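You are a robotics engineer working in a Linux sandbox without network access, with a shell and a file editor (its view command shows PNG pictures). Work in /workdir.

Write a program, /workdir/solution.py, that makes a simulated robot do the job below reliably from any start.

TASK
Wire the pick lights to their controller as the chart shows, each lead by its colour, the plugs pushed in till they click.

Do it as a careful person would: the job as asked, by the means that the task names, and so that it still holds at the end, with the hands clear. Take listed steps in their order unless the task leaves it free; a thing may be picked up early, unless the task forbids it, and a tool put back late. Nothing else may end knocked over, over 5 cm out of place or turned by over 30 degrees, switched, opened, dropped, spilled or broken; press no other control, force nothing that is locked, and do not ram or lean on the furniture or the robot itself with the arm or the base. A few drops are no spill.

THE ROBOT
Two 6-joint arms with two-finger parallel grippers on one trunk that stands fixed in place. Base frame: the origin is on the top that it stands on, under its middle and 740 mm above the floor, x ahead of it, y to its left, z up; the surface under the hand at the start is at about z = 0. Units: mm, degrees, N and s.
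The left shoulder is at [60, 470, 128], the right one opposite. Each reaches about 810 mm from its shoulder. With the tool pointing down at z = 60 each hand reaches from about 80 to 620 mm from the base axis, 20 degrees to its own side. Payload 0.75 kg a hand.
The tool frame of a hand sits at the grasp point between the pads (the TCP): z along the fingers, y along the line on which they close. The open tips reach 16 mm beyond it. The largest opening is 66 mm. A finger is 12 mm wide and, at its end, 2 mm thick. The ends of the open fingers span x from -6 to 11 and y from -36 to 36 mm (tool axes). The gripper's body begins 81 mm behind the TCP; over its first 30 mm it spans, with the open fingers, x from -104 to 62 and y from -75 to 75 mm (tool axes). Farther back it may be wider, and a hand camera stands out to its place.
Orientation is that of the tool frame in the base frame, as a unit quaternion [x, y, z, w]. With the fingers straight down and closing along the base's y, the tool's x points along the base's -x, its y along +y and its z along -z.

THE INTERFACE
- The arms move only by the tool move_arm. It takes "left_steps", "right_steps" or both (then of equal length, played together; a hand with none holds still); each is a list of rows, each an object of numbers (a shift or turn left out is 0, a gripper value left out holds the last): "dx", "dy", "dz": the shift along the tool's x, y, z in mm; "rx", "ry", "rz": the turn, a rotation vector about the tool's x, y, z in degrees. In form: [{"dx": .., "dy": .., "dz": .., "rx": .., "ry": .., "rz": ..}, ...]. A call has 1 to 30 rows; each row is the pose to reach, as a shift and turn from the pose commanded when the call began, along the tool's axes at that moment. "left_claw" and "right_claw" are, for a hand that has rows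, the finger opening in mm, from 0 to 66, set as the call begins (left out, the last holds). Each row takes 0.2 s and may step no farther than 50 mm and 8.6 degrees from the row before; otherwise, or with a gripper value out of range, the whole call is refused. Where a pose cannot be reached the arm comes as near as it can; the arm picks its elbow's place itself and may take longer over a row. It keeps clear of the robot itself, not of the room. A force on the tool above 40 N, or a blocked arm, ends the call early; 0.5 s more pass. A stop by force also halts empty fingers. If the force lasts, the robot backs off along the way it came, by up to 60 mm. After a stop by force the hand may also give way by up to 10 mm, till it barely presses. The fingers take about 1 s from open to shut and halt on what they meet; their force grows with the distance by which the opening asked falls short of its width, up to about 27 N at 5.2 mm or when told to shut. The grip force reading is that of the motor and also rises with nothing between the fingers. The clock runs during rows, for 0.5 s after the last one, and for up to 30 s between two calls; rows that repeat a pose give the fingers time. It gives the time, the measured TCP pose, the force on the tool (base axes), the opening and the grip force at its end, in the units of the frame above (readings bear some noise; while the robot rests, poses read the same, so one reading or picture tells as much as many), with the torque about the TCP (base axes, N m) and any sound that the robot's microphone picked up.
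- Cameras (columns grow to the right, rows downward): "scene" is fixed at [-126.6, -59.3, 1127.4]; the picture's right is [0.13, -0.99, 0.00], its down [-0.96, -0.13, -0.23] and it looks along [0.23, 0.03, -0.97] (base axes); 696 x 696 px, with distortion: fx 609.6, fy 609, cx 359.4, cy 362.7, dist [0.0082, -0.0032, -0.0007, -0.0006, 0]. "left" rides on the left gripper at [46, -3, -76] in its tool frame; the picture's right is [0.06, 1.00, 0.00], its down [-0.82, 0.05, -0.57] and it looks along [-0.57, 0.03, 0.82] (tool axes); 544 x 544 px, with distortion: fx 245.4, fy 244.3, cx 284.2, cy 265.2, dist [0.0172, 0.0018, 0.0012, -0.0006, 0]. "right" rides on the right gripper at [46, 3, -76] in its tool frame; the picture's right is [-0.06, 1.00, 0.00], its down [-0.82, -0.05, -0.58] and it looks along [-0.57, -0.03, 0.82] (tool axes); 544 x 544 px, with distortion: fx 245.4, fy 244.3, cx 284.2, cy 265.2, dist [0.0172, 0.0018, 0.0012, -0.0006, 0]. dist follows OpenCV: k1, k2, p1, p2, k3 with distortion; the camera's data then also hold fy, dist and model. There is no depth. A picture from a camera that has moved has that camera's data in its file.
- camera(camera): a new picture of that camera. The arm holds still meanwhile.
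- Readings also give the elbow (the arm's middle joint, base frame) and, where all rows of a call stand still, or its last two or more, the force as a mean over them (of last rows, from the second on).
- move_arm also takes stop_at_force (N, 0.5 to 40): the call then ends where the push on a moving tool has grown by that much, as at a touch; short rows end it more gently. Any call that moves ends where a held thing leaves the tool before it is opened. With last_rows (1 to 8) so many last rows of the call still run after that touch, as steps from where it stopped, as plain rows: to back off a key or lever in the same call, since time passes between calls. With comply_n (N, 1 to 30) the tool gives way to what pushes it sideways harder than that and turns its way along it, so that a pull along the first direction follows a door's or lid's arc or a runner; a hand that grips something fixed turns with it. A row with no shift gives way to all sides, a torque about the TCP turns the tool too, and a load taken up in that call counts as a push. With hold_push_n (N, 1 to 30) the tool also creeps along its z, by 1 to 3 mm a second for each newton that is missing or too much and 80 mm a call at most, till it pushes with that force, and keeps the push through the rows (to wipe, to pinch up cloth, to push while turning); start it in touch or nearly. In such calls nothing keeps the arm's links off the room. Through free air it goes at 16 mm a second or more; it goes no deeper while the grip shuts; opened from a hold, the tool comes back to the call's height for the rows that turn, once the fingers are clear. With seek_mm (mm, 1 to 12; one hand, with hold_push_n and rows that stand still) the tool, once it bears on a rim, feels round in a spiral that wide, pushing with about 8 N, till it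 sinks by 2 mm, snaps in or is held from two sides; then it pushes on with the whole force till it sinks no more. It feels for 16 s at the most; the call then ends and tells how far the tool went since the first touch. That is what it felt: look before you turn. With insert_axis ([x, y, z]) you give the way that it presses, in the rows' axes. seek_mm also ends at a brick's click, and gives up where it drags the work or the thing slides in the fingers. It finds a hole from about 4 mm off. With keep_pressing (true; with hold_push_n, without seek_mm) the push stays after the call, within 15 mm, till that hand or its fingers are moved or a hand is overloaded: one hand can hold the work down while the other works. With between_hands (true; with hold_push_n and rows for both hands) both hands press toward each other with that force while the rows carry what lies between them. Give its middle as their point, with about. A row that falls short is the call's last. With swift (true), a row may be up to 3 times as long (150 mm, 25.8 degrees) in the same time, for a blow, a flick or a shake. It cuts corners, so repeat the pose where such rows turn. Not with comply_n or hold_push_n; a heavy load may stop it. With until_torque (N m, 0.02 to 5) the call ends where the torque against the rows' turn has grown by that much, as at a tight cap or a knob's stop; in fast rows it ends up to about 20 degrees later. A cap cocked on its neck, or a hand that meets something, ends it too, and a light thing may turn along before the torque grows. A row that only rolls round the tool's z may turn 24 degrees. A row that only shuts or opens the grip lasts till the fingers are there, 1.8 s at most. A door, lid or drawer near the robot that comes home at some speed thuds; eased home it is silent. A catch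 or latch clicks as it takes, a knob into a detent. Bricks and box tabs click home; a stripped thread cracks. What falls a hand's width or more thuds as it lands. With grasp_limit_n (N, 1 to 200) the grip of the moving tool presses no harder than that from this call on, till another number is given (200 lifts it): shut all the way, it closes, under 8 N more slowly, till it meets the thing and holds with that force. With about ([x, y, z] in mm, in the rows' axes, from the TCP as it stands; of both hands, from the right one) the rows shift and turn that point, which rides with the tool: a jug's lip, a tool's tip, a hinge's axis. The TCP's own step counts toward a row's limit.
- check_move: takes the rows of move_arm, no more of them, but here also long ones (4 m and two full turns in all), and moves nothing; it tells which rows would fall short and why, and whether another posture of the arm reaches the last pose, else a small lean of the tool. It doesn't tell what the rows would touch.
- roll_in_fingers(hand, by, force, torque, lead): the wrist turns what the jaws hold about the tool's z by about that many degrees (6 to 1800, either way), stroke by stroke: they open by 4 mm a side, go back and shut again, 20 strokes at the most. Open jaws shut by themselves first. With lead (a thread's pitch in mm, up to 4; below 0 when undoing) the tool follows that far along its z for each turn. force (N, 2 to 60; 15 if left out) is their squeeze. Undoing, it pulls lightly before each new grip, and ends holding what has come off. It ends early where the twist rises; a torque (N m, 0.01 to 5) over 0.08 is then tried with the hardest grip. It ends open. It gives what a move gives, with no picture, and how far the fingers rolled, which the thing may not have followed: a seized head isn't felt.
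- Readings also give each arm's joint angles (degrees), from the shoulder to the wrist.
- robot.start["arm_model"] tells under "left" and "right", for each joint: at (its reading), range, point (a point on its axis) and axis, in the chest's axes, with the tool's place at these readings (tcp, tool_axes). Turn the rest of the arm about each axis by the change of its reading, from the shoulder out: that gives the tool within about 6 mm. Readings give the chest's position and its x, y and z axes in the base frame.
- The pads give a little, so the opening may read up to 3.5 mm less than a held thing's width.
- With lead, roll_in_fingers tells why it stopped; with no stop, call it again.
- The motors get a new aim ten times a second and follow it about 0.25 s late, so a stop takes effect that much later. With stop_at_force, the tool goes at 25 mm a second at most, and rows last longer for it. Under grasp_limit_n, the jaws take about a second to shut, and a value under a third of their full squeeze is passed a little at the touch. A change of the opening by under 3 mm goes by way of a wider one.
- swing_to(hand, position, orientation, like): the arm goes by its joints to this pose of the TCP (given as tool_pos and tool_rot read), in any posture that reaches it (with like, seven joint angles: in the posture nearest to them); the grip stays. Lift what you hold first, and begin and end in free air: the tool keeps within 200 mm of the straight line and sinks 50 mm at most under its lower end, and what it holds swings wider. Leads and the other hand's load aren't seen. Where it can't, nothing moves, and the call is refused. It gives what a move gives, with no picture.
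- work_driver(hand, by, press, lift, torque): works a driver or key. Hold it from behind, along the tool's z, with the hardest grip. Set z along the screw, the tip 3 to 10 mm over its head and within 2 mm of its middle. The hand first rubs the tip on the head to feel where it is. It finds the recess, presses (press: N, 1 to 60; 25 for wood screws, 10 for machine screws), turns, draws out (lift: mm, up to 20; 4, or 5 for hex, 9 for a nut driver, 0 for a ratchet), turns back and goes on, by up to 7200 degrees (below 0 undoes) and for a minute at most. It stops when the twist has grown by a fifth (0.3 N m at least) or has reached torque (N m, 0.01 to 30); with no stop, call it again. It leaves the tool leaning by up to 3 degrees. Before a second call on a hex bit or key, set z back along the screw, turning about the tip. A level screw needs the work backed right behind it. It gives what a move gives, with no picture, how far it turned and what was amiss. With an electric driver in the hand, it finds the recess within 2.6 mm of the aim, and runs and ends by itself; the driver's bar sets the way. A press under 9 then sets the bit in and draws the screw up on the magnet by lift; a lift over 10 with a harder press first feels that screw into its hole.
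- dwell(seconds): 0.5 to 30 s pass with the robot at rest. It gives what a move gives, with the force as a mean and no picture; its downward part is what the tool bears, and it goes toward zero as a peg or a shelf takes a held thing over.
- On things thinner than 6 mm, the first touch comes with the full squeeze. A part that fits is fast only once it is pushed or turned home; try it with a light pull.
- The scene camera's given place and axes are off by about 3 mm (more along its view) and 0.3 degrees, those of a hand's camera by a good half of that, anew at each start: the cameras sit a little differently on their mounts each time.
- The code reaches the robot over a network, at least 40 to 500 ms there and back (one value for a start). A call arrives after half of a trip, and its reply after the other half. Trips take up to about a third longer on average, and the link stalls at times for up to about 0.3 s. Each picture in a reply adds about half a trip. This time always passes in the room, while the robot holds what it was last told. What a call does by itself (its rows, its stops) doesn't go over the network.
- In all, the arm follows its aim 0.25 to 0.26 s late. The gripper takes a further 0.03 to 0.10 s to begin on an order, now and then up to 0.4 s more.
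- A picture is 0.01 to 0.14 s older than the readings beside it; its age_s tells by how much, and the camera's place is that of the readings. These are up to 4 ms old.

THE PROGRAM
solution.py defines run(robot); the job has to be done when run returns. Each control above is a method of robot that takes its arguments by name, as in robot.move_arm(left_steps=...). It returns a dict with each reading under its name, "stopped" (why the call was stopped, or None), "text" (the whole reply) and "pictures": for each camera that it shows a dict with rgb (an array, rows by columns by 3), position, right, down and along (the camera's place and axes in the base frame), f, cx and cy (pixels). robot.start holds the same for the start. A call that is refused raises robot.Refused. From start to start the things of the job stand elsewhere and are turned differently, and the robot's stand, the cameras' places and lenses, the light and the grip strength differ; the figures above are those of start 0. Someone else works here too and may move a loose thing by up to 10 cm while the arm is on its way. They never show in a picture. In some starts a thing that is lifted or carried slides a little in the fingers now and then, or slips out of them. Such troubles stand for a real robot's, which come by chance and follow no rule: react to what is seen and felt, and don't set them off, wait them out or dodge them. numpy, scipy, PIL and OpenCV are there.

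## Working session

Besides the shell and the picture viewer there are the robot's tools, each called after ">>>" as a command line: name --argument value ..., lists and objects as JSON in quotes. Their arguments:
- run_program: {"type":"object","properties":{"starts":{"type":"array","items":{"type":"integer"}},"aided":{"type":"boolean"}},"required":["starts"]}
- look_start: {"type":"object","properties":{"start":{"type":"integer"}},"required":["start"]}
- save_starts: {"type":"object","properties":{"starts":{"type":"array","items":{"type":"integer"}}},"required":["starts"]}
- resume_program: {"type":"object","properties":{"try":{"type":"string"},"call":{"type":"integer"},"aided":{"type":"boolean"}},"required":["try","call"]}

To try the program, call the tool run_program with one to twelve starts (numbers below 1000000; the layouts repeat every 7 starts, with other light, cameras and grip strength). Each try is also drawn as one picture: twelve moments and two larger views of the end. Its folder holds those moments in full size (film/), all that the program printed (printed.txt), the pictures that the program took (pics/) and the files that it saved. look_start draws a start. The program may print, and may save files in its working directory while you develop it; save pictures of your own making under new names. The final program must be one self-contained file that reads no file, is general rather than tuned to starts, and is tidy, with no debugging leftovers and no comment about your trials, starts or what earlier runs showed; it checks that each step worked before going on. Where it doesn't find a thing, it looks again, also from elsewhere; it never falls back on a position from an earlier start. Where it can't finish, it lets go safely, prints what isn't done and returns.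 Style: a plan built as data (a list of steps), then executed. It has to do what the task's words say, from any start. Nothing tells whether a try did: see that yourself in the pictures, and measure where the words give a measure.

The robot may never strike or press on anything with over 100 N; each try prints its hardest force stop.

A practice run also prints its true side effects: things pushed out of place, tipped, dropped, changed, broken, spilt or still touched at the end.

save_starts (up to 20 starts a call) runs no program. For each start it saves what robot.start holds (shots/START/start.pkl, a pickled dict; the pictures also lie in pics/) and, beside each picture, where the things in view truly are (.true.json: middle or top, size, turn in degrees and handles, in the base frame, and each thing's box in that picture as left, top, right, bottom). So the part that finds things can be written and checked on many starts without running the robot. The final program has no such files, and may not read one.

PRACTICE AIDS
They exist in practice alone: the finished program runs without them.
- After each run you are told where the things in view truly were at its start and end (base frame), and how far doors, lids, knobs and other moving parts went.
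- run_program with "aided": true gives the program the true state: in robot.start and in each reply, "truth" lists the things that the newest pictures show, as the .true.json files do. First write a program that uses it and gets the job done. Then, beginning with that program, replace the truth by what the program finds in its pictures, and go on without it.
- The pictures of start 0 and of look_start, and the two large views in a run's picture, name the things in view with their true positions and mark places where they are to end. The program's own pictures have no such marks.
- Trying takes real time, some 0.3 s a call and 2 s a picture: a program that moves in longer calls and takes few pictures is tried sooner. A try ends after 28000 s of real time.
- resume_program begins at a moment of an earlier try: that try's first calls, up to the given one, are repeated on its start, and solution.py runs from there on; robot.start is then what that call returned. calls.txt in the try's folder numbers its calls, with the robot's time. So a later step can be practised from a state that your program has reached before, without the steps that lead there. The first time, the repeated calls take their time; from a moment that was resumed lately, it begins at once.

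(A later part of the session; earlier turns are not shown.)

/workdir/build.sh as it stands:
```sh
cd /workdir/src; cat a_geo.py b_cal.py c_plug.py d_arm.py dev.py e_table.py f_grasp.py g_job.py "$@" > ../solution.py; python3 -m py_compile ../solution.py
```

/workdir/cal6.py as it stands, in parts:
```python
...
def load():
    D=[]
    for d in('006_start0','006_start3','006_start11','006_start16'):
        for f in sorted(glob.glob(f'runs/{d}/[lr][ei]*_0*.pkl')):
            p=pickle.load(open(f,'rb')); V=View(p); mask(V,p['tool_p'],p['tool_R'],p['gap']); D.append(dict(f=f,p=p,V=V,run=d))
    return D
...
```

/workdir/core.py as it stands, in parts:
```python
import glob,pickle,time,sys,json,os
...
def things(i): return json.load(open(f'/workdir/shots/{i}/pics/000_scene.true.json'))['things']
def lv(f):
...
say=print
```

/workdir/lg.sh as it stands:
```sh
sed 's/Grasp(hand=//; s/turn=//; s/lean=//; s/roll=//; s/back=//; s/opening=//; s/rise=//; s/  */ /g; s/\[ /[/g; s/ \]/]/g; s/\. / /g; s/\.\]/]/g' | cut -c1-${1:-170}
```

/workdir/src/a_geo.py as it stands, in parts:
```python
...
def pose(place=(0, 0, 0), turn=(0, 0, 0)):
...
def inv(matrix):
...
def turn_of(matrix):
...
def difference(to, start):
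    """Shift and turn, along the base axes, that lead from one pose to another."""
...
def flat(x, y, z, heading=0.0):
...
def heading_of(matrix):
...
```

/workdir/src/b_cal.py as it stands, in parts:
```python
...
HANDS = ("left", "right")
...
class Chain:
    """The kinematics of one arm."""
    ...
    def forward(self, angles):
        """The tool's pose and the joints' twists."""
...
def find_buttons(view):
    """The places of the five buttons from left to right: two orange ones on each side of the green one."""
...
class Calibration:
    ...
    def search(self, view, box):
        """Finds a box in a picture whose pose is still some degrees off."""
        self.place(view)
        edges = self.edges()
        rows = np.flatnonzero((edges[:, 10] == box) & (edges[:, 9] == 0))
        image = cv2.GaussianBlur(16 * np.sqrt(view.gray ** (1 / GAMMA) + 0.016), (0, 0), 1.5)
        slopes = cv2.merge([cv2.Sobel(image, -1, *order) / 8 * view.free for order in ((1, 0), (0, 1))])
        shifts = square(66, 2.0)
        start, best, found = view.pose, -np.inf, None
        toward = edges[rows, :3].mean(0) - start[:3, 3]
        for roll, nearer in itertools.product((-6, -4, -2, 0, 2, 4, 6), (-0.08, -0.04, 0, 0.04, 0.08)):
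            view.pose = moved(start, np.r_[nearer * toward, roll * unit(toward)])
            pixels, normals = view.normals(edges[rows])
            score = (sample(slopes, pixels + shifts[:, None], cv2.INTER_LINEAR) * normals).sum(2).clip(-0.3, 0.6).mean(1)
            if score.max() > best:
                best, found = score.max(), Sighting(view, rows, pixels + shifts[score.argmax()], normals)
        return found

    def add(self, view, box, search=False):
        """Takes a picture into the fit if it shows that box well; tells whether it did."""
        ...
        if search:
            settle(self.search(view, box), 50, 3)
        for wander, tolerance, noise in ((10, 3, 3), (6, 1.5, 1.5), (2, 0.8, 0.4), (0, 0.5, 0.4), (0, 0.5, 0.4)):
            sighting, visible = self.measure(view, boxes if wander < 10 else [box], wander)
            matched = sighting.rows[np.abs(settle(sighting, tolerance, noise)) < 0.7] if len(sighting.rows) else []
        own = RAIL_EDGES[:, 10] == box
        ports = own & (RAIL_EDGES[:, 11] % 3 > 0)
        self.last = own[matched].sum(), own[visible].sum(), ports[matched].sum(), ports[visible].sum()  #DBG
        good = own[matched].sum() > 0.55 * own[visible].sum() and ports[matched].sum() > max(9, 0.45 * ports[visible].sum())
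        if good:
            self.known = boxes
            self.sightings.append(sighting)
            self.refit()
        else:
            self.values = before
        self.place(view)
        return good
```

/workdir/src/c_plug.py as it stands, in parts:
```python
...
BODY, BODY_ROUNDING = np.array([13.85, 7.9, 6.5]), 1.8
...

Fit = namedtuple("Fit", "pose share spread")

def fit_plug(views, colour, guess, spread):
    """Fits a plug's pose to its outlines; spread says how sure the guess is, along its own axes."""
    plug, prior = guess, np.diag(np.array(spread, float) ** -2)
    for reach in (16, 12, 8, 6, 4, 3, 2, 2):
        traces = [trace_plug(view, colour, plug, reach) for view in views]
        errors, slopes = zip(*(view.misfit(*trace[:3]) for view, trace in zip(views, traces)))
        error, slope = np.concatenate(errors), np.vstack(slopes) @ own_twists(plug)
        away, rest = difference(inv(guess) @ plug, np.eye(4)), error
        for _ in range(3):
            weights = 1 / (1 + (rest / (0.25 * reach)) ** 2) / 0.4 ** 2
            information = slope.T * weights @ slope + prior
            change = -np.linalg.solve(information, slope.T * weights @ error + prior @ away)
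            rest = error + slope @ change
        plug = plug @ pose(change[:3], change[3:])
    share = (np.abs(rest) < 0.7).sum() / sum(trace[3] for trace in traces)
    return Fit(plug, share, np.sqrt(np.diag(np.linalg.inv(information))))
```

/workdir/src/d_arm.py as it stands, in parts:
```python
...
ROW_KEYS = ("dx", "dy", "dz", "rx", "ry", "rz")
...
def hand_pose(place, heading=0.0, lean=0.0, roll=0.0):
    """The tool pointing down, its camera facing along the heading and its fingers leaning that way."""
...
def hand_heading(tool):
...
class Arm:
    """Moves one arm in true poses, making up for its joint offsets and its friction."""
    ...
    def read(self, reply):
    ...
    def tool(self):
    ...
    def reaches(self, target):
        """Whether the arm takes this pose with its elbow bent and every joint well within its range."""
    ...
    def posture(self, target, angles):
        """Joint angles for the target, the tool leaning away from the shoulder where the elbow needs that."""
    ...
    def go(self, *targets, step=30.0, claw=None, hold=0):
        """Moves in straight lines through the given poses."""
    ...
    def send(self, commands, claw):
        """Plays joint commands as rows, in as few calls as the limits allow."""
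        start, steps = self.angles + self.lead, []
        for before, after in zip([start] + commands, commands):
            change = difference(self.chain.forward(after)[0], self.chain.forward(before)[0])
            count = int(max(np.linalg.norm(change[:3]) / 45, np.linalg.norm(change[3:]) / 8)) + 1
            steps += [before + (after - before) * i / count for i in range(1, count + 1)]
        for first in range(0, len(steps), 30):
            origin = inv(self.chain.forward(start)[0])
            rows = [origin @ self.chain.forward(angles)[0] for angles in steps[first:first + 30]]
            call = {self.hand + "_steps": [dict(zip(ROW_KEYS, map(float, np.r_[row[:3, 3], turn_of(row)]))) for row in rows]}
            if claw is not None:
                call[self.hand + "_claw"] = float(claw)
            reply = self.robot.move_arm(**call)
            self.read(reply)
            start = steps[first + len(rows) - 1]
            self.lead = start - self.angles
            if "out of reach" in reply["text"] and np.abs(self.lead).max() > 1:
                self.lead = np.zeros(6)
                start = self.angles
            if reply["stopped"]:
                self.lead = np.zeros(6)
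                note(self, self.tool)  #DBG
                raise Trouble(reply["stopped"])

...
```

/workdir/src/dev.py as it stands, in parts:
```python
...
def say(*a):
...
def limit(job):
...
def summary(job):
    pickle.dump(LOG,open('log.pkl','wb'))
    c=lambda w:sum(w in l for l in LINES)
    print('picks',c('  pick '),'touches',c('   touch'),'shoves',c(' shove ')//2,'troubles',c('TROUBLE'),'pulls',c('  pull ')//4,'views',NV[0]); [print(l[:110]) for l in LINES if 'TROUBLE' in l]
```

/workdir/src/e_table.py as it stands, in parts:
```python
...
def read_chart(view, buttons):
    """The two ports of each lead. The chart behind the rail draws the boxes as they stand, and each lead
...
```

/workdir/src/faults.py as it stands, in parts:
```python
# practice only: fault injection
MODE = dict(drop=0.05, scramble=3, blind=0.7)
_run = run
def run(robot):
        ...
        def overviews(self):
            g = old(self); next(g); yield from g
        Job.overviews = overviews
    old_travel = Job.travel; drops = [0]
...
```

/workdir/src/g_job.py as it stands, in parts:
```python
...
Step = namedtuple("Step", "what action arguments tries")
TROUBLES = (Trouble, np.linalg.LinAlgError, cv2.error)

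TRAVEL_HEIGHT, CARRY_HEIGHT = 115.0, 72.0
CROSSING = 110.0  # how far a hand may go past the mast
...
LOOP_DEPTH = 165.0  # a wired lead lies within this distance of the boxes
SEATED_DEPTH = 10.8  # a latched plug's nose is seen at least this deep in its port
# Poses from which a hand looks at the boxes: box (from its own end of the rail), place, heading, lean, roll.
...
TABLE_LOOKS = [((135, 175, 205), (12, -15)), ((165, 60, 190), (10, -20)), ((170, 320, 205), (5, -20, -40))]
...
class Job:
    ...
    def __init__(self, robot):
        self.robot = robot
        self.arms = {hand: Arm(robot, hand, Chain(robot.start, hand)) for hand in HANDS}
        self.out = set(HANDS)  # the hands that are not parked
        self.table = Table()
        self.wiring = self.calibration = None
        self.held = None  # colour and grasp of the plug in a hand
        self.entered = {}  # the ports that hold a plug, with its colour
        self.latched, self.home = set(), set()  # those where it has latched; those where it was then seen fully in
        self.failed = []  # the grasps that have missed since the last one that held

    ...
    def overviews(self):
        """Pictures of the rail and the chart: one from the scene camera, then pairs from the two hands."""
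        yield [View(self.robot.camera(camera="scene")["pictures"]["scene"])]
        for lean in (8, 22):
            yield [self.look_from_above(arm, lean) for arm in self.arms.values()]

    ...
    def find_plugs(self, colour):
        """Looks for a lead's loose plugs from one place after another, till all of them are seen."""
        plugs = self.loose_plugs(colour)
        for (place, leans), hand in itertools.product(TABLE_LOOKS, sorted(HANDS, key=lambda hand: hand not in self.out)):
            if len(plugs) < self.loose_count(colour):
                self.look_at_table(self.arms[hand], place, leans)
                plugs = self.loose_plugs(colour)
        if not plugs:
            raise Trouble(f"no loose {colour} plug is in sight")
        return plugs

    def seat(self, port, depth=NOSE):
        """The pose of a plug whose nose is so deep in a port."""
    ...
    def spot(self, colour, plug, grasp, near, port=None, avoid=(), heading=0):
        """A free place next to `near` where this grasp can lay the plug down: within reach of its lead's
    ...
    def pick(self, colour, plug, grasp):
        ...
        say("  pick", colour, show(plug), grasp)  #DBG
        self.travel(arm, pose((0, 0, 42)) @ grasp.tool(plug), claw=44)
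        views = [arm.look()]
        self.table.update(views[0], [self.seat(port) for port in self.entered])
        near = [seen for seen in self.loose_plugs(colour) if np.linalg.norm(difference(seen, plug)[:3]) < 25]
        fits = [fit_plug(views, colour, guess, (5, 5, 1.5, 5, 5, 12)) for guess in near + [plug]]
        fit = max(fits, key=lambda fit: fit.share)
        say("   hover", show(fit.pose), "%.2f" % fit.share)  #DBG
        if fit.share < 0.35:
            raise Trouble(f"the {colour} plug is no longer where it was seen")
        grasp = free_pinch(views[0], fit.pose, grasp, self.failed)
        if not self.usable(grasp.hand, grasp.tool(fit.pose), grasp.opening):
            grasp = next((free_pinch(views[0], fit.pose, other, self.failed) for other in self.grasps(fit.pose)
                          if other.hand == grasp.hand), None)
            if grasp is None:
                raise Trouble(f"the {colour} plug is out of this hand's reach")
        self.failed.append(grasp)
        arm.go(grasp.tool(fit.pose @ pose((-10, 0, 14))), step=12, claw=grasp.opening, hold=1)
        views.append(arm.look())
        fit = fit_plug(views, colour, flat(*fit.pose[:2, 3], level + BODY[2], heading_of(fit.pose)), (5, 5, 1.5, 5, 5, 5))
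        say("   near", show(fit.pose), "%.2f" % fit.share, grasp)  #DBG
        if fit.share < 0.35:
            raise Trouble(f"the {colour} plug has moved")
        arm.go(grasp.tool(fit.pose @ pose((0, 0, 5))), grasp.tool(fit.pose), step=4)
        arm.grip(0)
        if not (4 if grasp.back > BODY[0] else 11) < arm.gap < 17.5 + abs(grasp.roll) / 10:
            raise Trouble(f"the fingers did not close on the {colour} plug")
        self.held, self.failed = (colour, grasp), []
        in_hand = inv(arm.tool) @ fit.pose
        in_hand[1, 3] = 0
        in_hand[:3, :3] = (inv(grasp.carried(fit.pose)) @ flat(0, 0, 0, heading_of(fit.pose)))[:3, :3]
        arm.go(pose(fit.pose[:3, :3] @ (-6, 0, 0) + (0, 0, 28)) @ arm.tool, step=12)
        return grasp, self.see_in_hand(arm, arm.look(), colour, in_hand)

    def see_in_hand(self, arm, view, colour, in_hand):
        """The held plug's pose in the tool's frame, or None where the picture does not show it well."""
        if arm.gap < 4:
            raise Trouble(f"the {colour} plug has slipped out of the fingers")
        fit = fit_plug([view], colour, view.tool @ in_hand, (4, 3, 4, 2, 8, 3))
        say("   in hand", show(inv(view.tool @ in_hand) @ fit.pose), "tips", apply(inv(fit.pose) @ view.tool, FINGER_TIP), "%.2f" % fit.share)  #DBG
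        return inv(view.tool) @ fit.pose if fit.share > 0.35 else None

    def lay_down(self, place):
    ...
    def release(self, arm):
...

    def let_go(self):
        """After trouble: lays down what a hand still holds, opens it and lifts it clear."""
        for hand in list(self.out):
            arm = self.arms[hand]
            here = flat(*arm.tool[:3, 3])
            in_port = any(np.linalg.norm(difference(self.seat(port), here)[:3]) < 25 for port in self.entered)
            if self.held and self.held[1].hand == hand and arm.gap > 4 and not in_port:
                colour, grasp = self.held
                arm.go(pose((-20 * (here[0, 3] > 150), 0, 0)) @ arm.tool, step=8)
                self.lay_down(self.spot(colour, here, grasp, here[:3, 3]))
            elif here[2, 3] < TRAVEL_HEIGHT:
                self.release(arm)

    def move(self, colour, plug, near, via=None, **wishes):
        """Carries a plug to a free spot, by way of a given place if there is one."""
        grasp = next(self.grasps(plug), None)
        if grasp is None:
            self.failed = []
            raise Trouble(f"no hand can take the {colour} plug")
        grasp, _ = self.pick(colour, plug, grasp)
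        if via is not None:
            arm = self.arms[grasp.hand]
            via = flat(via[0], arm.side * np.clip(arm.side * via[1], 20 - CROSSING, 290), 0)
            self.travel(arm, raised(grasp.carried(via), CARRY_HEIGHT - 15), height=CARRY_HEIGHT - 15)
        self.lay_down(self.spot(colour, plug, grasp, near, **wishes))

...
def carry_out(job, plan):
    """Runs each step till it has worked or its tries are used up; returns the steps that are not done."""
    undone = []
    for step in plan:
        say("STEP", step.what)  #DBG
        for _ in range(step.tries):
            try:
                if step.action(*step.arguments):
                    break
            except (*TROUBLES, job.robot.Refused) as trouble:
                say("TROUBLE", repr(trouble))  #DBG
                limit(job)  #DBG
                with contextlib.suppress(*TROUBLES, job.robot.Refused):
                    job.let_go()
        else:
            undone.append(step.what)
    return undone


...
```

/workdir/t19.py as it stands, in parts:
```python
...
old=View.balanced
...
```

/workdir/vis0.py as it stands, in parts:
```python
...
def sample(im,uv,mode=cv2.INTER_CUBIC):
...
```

View /workdir/v/s.png

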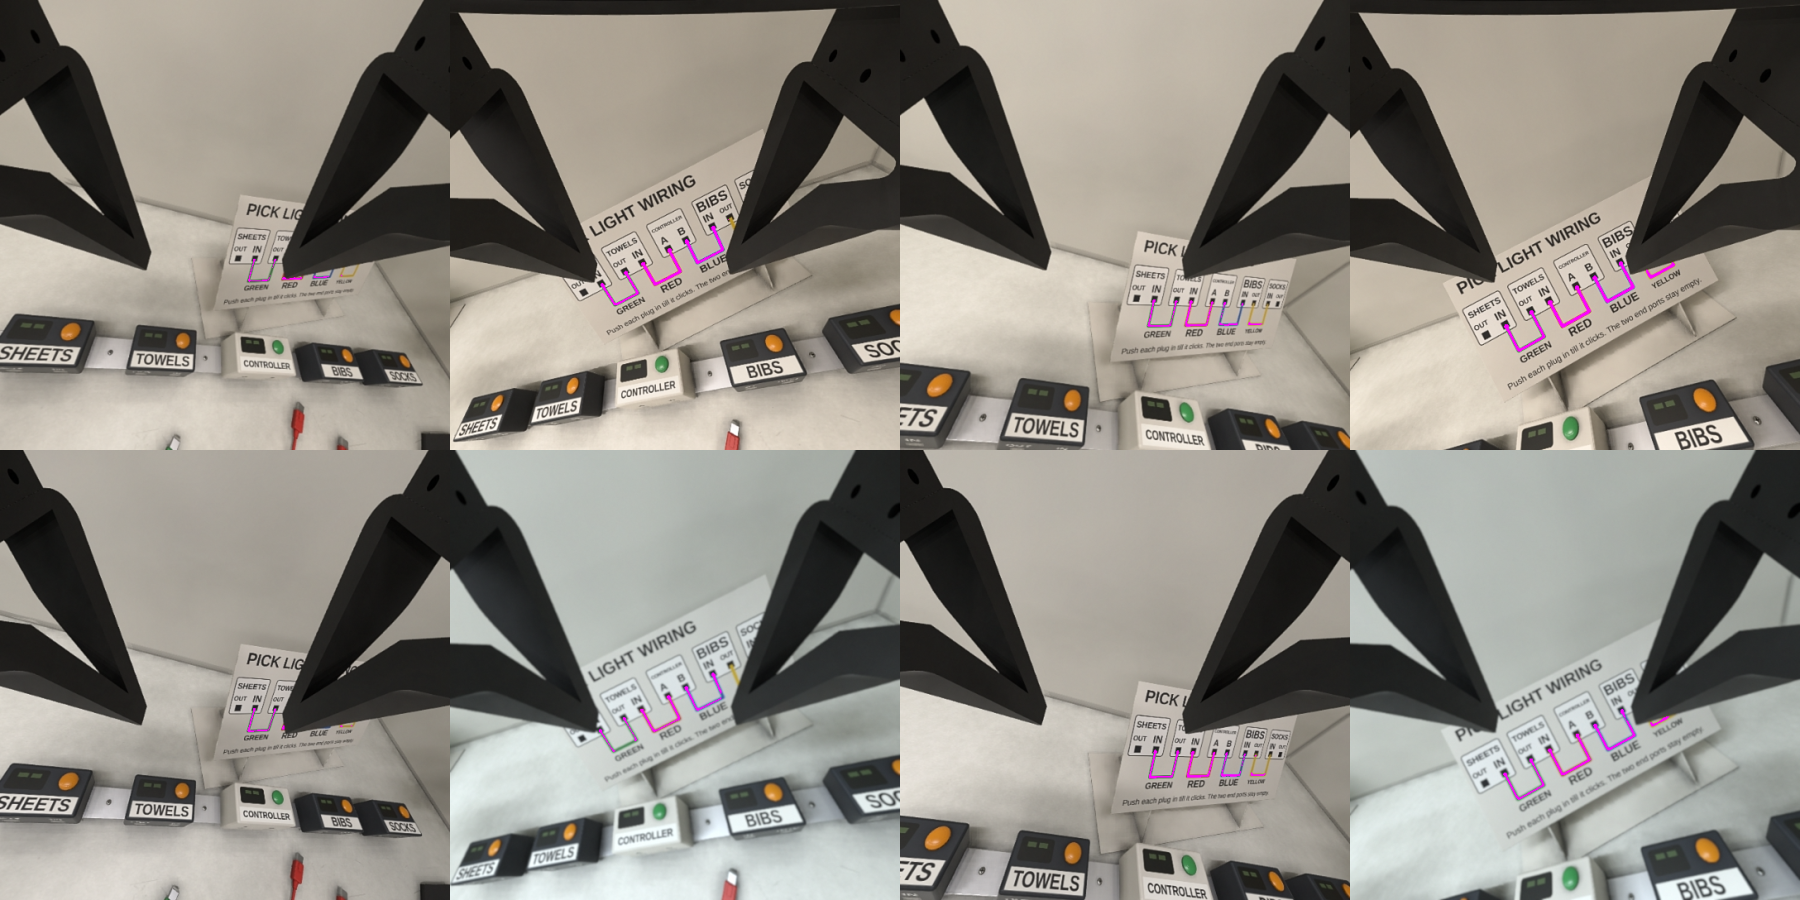

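```bash
cd /workdir; sed -i 's/for lean in (8, 22):/for lean in (8, 24, 36):/' src/g_job.py; cat > t23.py <<'E'
from core import *
import re
ref={}
for k in range(7):
    P=[]
    for d in (k,k+7,1001+k):
        P=[(t['name'].split()[0],np.array(t['centre'][:2])) for t in things(d) if t['name'].endswith('plug')]
        if len(P)==8: break
    ref[k]=P
for d in sorted(glob.glob('runs/*')):
    if d[5:8] not in('011','016','018','026') or not os.path.exists(d+'/log.txt'): continue
    k=int(d.split('start')[1])%7; seen=[]
    for l in open(d+'/log.txt'):
        if l.startswith('STEP make room'): break
        m=re.match(r'\s+plug (\w+) \[(.*)\]',l)
        if m: seen.append((m[1],np.array(m[2].split(),float)))
    dev=[min(np.linalg.norm(p[:2]-q) for c2,q in ref[k] if c2==c) for c,p in seen]
    if len(seen)!=8 or max(dev)>9: print(d,len(seen),np.round(dev))
print('checked')
st=pickle.load(open('shots/0/start.pkl','rb'))
class R: start=st
for h in HANDS:
    a=Arm(R,h,Chain(st,h))
    for lean in(8,24,36):
        T=hand_pose((250, 170 * a.side, 370), 0, lean, -20 * a.side); q=a.posture(T,a.angles); print(h,lean,q,a.reaches(T),difference(a.chain.forward(q)[0],T))
E
python3 t23.py; grep -B12 -A6 TROUBLE runs/026_start1051/log.txt | sh lg.sh 150; grep -B8 -A12 " pull 0" runs/026_start12/log.txt | sh lg.sh 150
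```

```text
runs/016_start105 0 []
runs/016_start110 7 [2. 3. 1. 6. 5. 2. 4.]
runs/016_start111 0 []
runs/026_start1064 8 [4. 5. 4. 9. 2. 1. 4. 4.]
checked
left 8 [55.  -9.4 75.4  4.6 93.1 57.5] True [-0.  0. -0.  0.  0.  0.]
left 24 [ 65.4 -14.7  83.5 -13.9  83.5  67.8] True [-0.  0.  0. -0.  0. -0.]
left 36 [ 73.4 -17.   89.6 -29.5  79.3  78.1] True [-0.  0. -0. -0. -0.  0.]
right 8 [55.1 -9.4 75.4  4.6 93.1 57.5] True [-0. -0. -0. -0.  0.  0.]
right 24 [ 65.4 -14.7  83.5 -13.9  83.5  67.8] True [ 0.  0.  0. -0.  0.  0.]
right 36 [ 73.4 -17.   89.6 -29.5  79.3  78.1] True [-0. -0.  0.  0.  0.  0.]
 pick yellow [117.5 3 6.1 0 0 60] 'left', 0, -5, 0, 5, 30, 1)
301 r travel<park [250 -430 225] err [-1.4 1 -1.2 0.9 0.2 0.2] F [2 1 0] gap 65.8
305 l travel<pick [118 3 59] err [1 1 -6.6 1.4 -0.6 -0.4] F [0 0 3] gap 43.7
 view 64
 plug yellow [119 3 60] 0.97
 plug yellow [102.5 -306 -70] 0.97
 hover [117 1.2 7.2 -0.3 7.9 61.5] 0.77
306 l pick [115 -2 33] err [3.5 0.5 0 -0.1 -0.6 0.2] F [0 -1 2] gap 22.8
 view 65
 near [116.8 1.2 7.1 0.9 6.5 61.4] 0.71 'left', 0, -5, 0, 1, 23, 1)
309 l pick [119 5 18] err [2.3 -3.5 11.2 -1.3 -0.3 0] F [-0 3 18] gap 23.0
311 l pick [117 1 29] err [0 0 0 -0 0 -0] F [-1 2 17] gap 0.0
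TROUBLE Trouble('the fingers did not close on the yellow plug')
314 l release [118 1 29] err [0 0 0 -0 0 -0] F [-0 2 0] gap 26.0
315 l release [118 1 54] err [5.3 1.8 -9 1 -0.2 0.5] F [-0 -0 -3] gap 26.0
319 l travel<look_at_table [135 175 205] err [0.6 2.8 -2.3 -0.2 -0.4 0.3] F [1 -5 2] gap 66.0
 view 66
321 l look_at_table [135 175 205] err [0.5 -1.7 0.8 -0.3 0.4 -0.1] F [-2 4 -2] gap 66.0
 view 67
 tip [12.9 0.4 0.4]
170 l push 17 [216 163 47] err [-0.1 0.3 0.2 -0.1 0 0] F [-22 5 5] gap 14.4
 tip [12.9 0.3 0.2]
172 l push 19 [216 163 47] err [-0 0.3 0.2 -0.1 0 0] F [-24 3 7] gap 14.4
 tip [13 0.3 0.2]
173 l push 21 [216 163 47] err [-0 0.3 0.2 -0.1 0 0] F [-27 5 3] gap 14.4
 tip [13 0.3 0.2]
175 l holds 0 [216 164 48] err [0.1 0.1 0.2 0.1 0 0.1] F [2 -0 -2] gap 14.4
 pull 0 [0.1 0.1 0.2]
176 l holds -1.5 [215 164 48] err [1.4 0.1 0.2 -0.1 -0.2 -0] F [7 -10 -6] gap 14.4
 pull -1.5 [-0 0.2 0.4]
177 l holds -2.5 [215 164 48] err [1.5 0.1 0 0 0 -0.1] F [9 -11 -5] gap 14.4
 pull -2.5 [-0 0.3 0.4]
179 l holds -3.5 [215 164 48] err [1.4 0.1 -0 0 -0.1 -0.1] F [10 -9 -5] gap 14.4
 pull -3.5 [-0.1 0.5 0.4]
180 l push_home 0 [216 164 48] err [-0.1 -0 0.1 -0 0 0.1] F [3 -2 -4] gap 14.4
182 l release [214 163 48] err [0 0 0 -0 -0 -0] F [1 -2 -1] gap 25.8
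184 l release [214 163 73] err [-0.1 0.4 0.3 -0 0.3 0.4] F [0 -0 -5] gap 25.8
186 l travel<check_port [204 165 69] err [-2.9 -0.6 -0.5 -0.1 -0.3 0.1] F [-0 -1 3] gap 39.8
 view 35
 in port 2 [12.2 0.1 -0.6] 0.77 latched
```

```bash
cd /workdir; cat > t24.py <<'E'
from core import *
rows=[]; big=[]
for d in sorted(glob.glob('runs/*')):
    if d[5:8] not in('016','018','020','026') or not os.path.exists(d+'/log.pkl'): continue
    L=pickle.load(open(d+'/log.pkl','rb'))
    for i,e in enumerate(L):
        if e['tag']=='pick' and e['target'][2,3]<26 and e['gap']>19 and L[i+1]['tag']=='pick':
            er=(inv(e['target'])@e['tool'])[:3,3]; p=L[i-1]; ep=(inv(p['target'])@p['tool'])[:3,3]
            rows.append(np.r_[er,e['F'][2],e['gap'],ep[1],L[i+1]['gap']])
            if abs(er[1])>2.2 or e['F'][2]>10 or abs(er[2])>3: print(d[5:],e['hand'],e['target'][:3,3],'%.0f'%hand_heading(e['target']),rows[-1])
        if np.linalg.norm(e['F'])>16 and e['force'] is None: big.append((d[5:],e['tag'],e['t'],e['F'],e['target'][:3,3]))
A=np.array(rows); print(len(A),np.percentile(np.abs(A[:,:3]),[50,90,99],0))
for b in big: print(*b)
E
python3 t24.py | sh lg.sh
```

```text
016_start101 left [68.5 181.9 17.7] 14 [0 -0.4 -0.6 11.8 30.2 -0.4 14.7]
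016_start102 right [163.5 -84.7 19.4] -51 [-1.3 2.7 0.6 1.8 29.9 3.8 15]
016_start102 left [43.4 195.2 20.1] 94 [-0.6 0.7 -1.3 10.7 22.5 -1.3 17.5]
016_start102 left [42.8 198.4 21.1] 92 [0.3 2.3 -0.5 1.8 23.1 -2.2 17.5]
016_start102 right [134.9 -112.2 17.9] 53 [-0.5 -2.5 0.8 7.2 30 0.7 14.8]
016_start103 left [65.9 145.3 19.7] 5 [-1.4 2.7 0.6 3 29.6 -1.2 14.8]
016_start104 left [36.6 195.9 19.3] 94 [-0.4 0.2 -1.7 10.7 22.1 -0.5 17.8]
016_start106 left [161.2 275.5 17.8] -17 [-1.3 1.4 -0.2 10.2 30.2 0.6 15]
016_start106 left [134.5 189.2 18.4] -17 [-0.8 0.7 0.4 12.5 30.2 1 15.3]
016_start106 left [159.6 97.9 17.4] -21 [-1.1 -0.1 -0.7 11.2 30.3 -0.8 15]
016_start106 right [118.3 -127.1 17.8] 66 [-0.9 -2.2 -0.5 1.6 29.9 -1.5 14.9]
016_start106 left [30.3 190.4 18.3] -17 [-1.4 0.7 0.2 10.5 30 0.8 14.7]
016_start107 left [164.4 76.1 18.9] -51 [-1.2 2.4 -0.1 3.4 29.9 0.5 14.9]
016_start107 right [135.6 -138.3 19.7] 95 [1.1 2.2 1.1 1.3 30.2 1.1 15.2]
016_start109 left [102.5 82.6 19.1] -61 [-0.8 2.3 -0.3 2.5 29.9 2.2 14.7]
016_start109 right [165.8 -85.6 19.7] -52 [-2.3 2.5 1.6 2.1 29.9 1 14.8]
016_start110 left [137.9 106.5 18.6] -28 [-1.5 2.6 0.3 5.1 29.7 1.4 15]
016_start110 right [95.1 -256.3 17.7] 3 [0.7 1.6 0.3 11.4 30 -0.2 15]
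018_start111 left [89.5 -100.8 18.5] 26 [0.7 1.7 -1.7 12.5 30.4 0.4 14.9]
018_start111 left [52.5 175.5 18.3] 44 [-2 -2.6 -0.8 3.4 30.2 0.1 14.9]
018_start111 left [36.7 192.3 19.8] 95 [-0.9 0.7 -0.4 11.7 22.9 -1 17]
018_start115 left [199.8 111.8 18.8] -40 [1.1 -0.8 -0 10.6 30.1 -1.8 15]
018_start116 right [165.6 -83.7 18.5] -51 [-0.7 3.6 1 2.4 30 0.7 15]
018_start116 right [132.4 31.1 19.2] 57 [-0.7 -3 -0.2 2.2 30 0.1 15]
018_start117 left [164.4 128.9 17.6] -34 [-2.8 3.6 0.1 12.9 29.3 3 14.9]
018_start117 right [146.3 -299.7 17.6] 1 [-0.7 -0.7 0.3 10.7 29.6 0.7 15.1]
020_start118 left [12.9 101.9 17.9] -2 [-0.8 -0.7 -1.3 12.5 30.3 -0.3 15]
020_start121 left [166.5 286.8 17.7] -1 [-0.5 0.3 0.2 10.1 29.8 1.3 14.6]
020_start121 right [124.7 -231.3 18.3] -2 [-0.6 -2.5 0.2 2.6 30 -1.8 14.7]
026_start1007 right [137.7 -181.2 17.6] 39 [-0 -2.6 0.2 3.9 29.8 -0.8 15]
026_start1041 left [139.4 107.1 17.1] -28 [-2.2 1.1 -0.9 13.2 29.8 1.3 14.9]
026_start1041 left [66.9 145.8 18.6] 5 [-1.2 3.1 -0.2 5 29.7 -0 14.8]
026_start1041 left [76.2 195.6 20] 86 [-0.6 -0.2 -2.1 12.4 22.6 1 14.6]
026_start1048 left [90.4 59.4 19.6] -74 [0.6 2.4 0.8 3.4 29.6 -1.5 14.7]
026_start1051 left [118.9 5 17.6] 61 [3 -3.7 -10.9 18.4 23 -2.8 0]
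026_start1051 right [124.2 -111.2 19.6] 16 [0.1 -2.4 1.1 3.1 29.8 1.7 14.8]
026_start1052 left [167.5 287.3 17.8] -1 [-0.1 3.2 -0.1 8 29.4 1.1 15]
026_start1052 left [166.7 75.6 18.2] -51 [-2.4 2.4 0.8 1.4 30 0.8 15]
026_start1066 left [107.5 -41.5 18.9] 13 [-3 -2.6 -1.3 8.3 29.3 -1.1 14.8]
026_start1066 right [132.5 -89.7 18.6] -63 [-3.1 3 1.6 1.8 30 0.7 15.3]
026_start1066 left [17.1 189.9 17.3] -18 [-0.1 0.6 -0.1 12.2 30.2 -0.2 14.8]
026_start12 left [65.4 145.7 18.2] 3 [-1.4 0.2 -0.4 14.1 30.1 1.8 14.8]
026_start122 left [138.2 -75.8 18.5] 21 [0.5 1.7 0.3 10.1 29.2 1 15]
026_start13 left [36.5 193.6 19.3] 96 [-0.2 0.7 -1.2 11.5 22.8 0.3 17.5]
498 [[0.9 0.7 0.4]
 [2.1 1.8 1.3]
 [3.5 3 2]]
016_start106 pick 83.7 [-3.9 4.2 15.2] [163.2 277 18.3]
016_start106 pick 108.1 [-2.7 5.6 14.9] [136.3 191.2 18.1]
018_start105 go 5.5 [9.6 -9.5 8.9] [431.9 126.1 252.1]
020_start105 lay_down 1153.3 [-3.8 4.8 16.5] [144.7 160 19.8]
020_start121 lay_down 532.8 [-1.5 -5.1 17.9] [134.7 -170 19.7]
020_start122 lay_down 268.5 [-3.7 5 19] [144.7 300 20.2]
020_start122 lay_down 391.8 [-4.2 4.9 19.5] [138.7 270 20]
020_start122 lay_down 413.6 [-3.3 5.1 20.2] [134.7 270 20]
020_start122 lay_down 478.1 [-3.3 6 20.7] [134.7 270 20]
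020_start122 lay_down 569.1 [-3.8 6 17.8] [134.7 270 20]
020_start122 lay_down 1035.9 [-2.9 5.5 21.6] [134.7 270 19.9]
020_start122 lay_down 1088.4 [-2.8 3.9 16.4] [134.7 270 19.9]
020_start122 lay_down 1141.8 [-3 7.1 22.1] [134.7 270 19.9]
026_start1041 lay_down 355.0 [-4.3 -4.5 19.2] [144.7 -170 19.3]
026_start1051 pick 308.6 [-0.2 3.1 18.4] [118.9 5 17.6]
026_start1051 pick 310.9 [-1.4 2.5 17.2] [116.9 1 28.8]
026_start1066 pick 164.3 [-2.4 6 16.1] [168.9 288 17.7]
```

```bash
cd /workdir; python3 - <<'E'
p='/workdir/src/g_job.py'; s=open(p).read()
s=s.replace('''TROUBLES = (Trouble, np.linalg.LinAlgError, cv2.error)

''','''
''')
s=s.replace('''        self.robot = robot
        self.arms =''','''        self.robot = robot
        self.troubles = (Trouble, robot.Refused, ValueError, IndexError, cv2.error)  # the last three: a fit breaks down
        self.arms =''')
a=s.index('    def let_go(self):'); b=s.index('    def move(self, colour')
s=s[:a]+'''    def let_go(self):
        """After trouble: lays down what a hand still holds, opens it and lifts it clear."""
        if self.held:
            colour, grasp = self.held
            arm = self.arms[grasp.hand]
            here = flat(*arm.tool[:3, 3])
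            in_port = any(np.linalg.norm(difference(self.seat(port), here)[:3]) < 25 for port in self.entered)
            if arm.gap > SHUT and not in_port:
                with contextlib.suppress(*self.troubles):
                    arm.go(pose((-20 * (here[0, 3] > 150), 0, 0)) @ arm.tool, step=8)
                    self.lay_down(self.spot(colour, here, grasp, here[:3, 3]))
        for hand in self.out:
            if self.held or self.arms[hand].tool[2, 3] < TRAVEL_HEIGHT:
                with contextlib.suppress(*self.troubles):
                    self.release(self.arms[hand])

'''+s[b:]
s=s.replace('''            except (*TROUBLES, job.robot.Refused) as trouble:
                say("TROUBLE", repr(trouble))  #DBG
                limit(job)  #DBG
                with contextlib.suppress(*TROUBLES, job.robot.Refused):
                    job.let_go()
''','''            except job.troubles as trouble:
                say("TROUBLE", repr(trouble))  #DBG
                limit(job)  #DBG
                print(f"Trouble at the step '{step.what}': {trouble}")
                job.let_go()
''')
s=s.replace("if not (4 if grasp.back > BODY[0] else 11)","if not (SHUT if grasp.back > BODY[0] else 11)")
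s=s.replace("        if arm.gap < 4:\n","        if arm.gap < SHUT:\n")
s=s.replace('''SEATED_DEPTH = 10.8''','''SHUT = 4.0  # fingers that are closer than this hold nothing
GOOD_FIT = 0.35  # the share of a plug's outline that a picture has to show
SEATED_DEPTH = 10.8''')
s=s.replace("fit.share < 0.35","fit.share < GOOD_FIT").replace("fit.share > 0.35","fit.share > GOOD_FIT")
open(p,'w').write(s)
p='/workdir/src/c_plug.py'; s=open(p).read()
s=s.replace('"pose share spread"','"pose share"').replace("return Fit(plug, share, np.sqrt(np.diag(np.linalg.inv(information))))","return Fit(plug, share)")
open(p,'w').write(s)
E
grep -n "\.spread" src/[a-g]_*.py
cat > final.py <<'E'
import sys,re
parts=[open('/workdir/src/'+f).read().strip('\n') for f in('a_geo.py','b_cal.py','c_plug.py','d_arm.py','e_table.py','f_grasp.py','g_job.py')]
s='\n\n\n'.join(parts)+'\n'
s=''.join(l for l in s.splitlines(True) if not l.rstrip().endswith('#DBG'))
open(sys.argv[1],'w').write(s)
E
python3 final.py /workdir/final_candidate.py; python3 -m py_compile final_candidate.py; wc -l final_candidate.py; awk 'length>120{print FILENAME":"FNR": "length}' final_candidate.py; python3 -m pyflakes final_candidate.py 2>&1 | head; python3 - <<'E'
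import re,ast,builtins
s=open('/workdir/final_candidate.py').read(); t=ast.parse(s)
from collections import Counter
c=Counter(re.findall(r'[A-Za-z_]\w*',s))
defs=set()
for n in ast.walk(t):
    if isinstance(n,(ast.FunctionDef,ast.ClassDef)): defs.add(n.name)
    elif isinstance(n,ast.Name) and isinstance(n.ctx,ast.Store): defs.add(n.id)
    elif isinstance(n,ast.Attribute) and isinstance(n.ctx,ast.Store): defs.add(n.attr)
    elif isinstance(n,ast.arg): defs.add(n.arg)
    elif isinstance(n,ast.ExceptHandler) and n.name: defs.add(n.name)
    elif isinstance(n,ast.alias): defs.add(n.asname or n.name)
print('once',[d for d in defs if c[d]==1])
print('undefined',{n.id for n in ast.walk(t) if isinstance(n,ast.Name) and n.id not in defs and not hasattr(builtins,n.id)})
for f in ast.walk(t):
    if isinstance(f,ast.FunctionDef):
        st={n.id for n in ast.walk(f) if isinstance(n,ast.Name) and isinstance(n.ctx,ast.Store)}|{a.arg for a in f.args.args}
        ld={n.id for n in ast.walk(f) if isinstance(n,ast.Name) and isinstance(n.ctx,ast.Load)}
        u=st-ld-{'_'}
        if u: print(f.name,u)
E
```

```text
1337 final_candidate.py
final_candidate.py:411: 121
final_candidate.py:434: 124
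final_candidate.py:664: 125
final_candidate.py:975: 121
final_candidate.py:1076: 122
python3.13: No module named pyflakes
once ['run']
undefined set()
see_in_hand {'self'}
```

```bash
cd /workdir; python3 - <<'E'
def sub(f,a,b):
    p='/workdir/src/'+f; s=open(p).read(); assert a in s,(f,a); open(p,'w').write(s.replace(a,b))
sub('b_cal.py','''            score = (sample(slopes, pixels + shifts[:, None], cv2.INTER_LINEAR) * normals).sum(2).clip(-0.3, 0.6).mean(1)
''','''            across = (sample(slopes, pixels + shifts[:, None], cv2.INTER_LINEAR) * normals).sum(2)
            score = across.clip(-0.3, 0.6).mean(1)
''')
sub('b_cal.py','''        good = own[matched].sum() > 0.55 * own[visible].sum() and ports[matched].sum() > max(9, 0.45 * ports[visible].sum())
''','''        good = (own[matched].sum() > 0.55 * own[visible].sum()
                and ports[matched].sum() > max(9, 0.45 * ports[visible].sum()))
''')
sub('d_arm.py','''            call = {self.hand + "_steps": [dict(zip(ROW_KEYS, map(float, np.r_[row[:3, 3], turn_of(row)]))) for row in rows]}
''','''            call = {self.hand + "_steps": [dict(zip(ROW_KEYS, difference(row, np.eye(4)).tolist())) for row in rows]}
''')
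sub('g_job.py','''        for (place, leans), hand in itertools.product(TABLE_LOOKS, sorted(HANDS, key=lambda hand: hand not in self.out)):
''','''        hands = sorted(HANDS, key=lambda hand: hand not in self.out)
        for (place, leans), hand in itertools.product(TABLE_LOOKS, hands):
''')
sub('g_job.py','''        fit = fit_plug(views, colour, flat(*fit.pose[:2, 3], level + BODY[2], heading_of(fit.pose)), (5, 5, 1.5, 5, 5, 5))
''','''        lying = flat(*fit.pose[:2, 3], level + BODY[2], heading_of(fit.pose))
        fit = fit_plug(views, colour, lying, (5, 5, 1.5, 5, 5, 5))
''')
sub('dev.py',"; [print(l[:110]) for l in LINES if 'TROUBLE' in l]","")
sub('faults.py',"MODE = dict(drop=0.05, scramble=3, blind=0.7)","MODE = dict(drop=0.08, scramble=3, blind=1.0)")
sub('faults.py',"""            g = old(self); next(g); yield from g
""","""            g = old(self); next(g); pairs = list(g)
            b = np.array([[278,274],[278,114],[278,-56],[278,-226],[278,-386.]])
            print([''.join('-B'[find_buttons(v) is not None] + '-C'[bool(read_chart(v, b))] + ' ' for v in p) for p in pairs])
            yield from pairs
""")
E
python3 final.py /workdir/final_candidate.py; awk 'length>120{print FILENAME":"FNR": "length}' final_candidate.py; sh build.sh faults.py
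```

```text
(no output)
```

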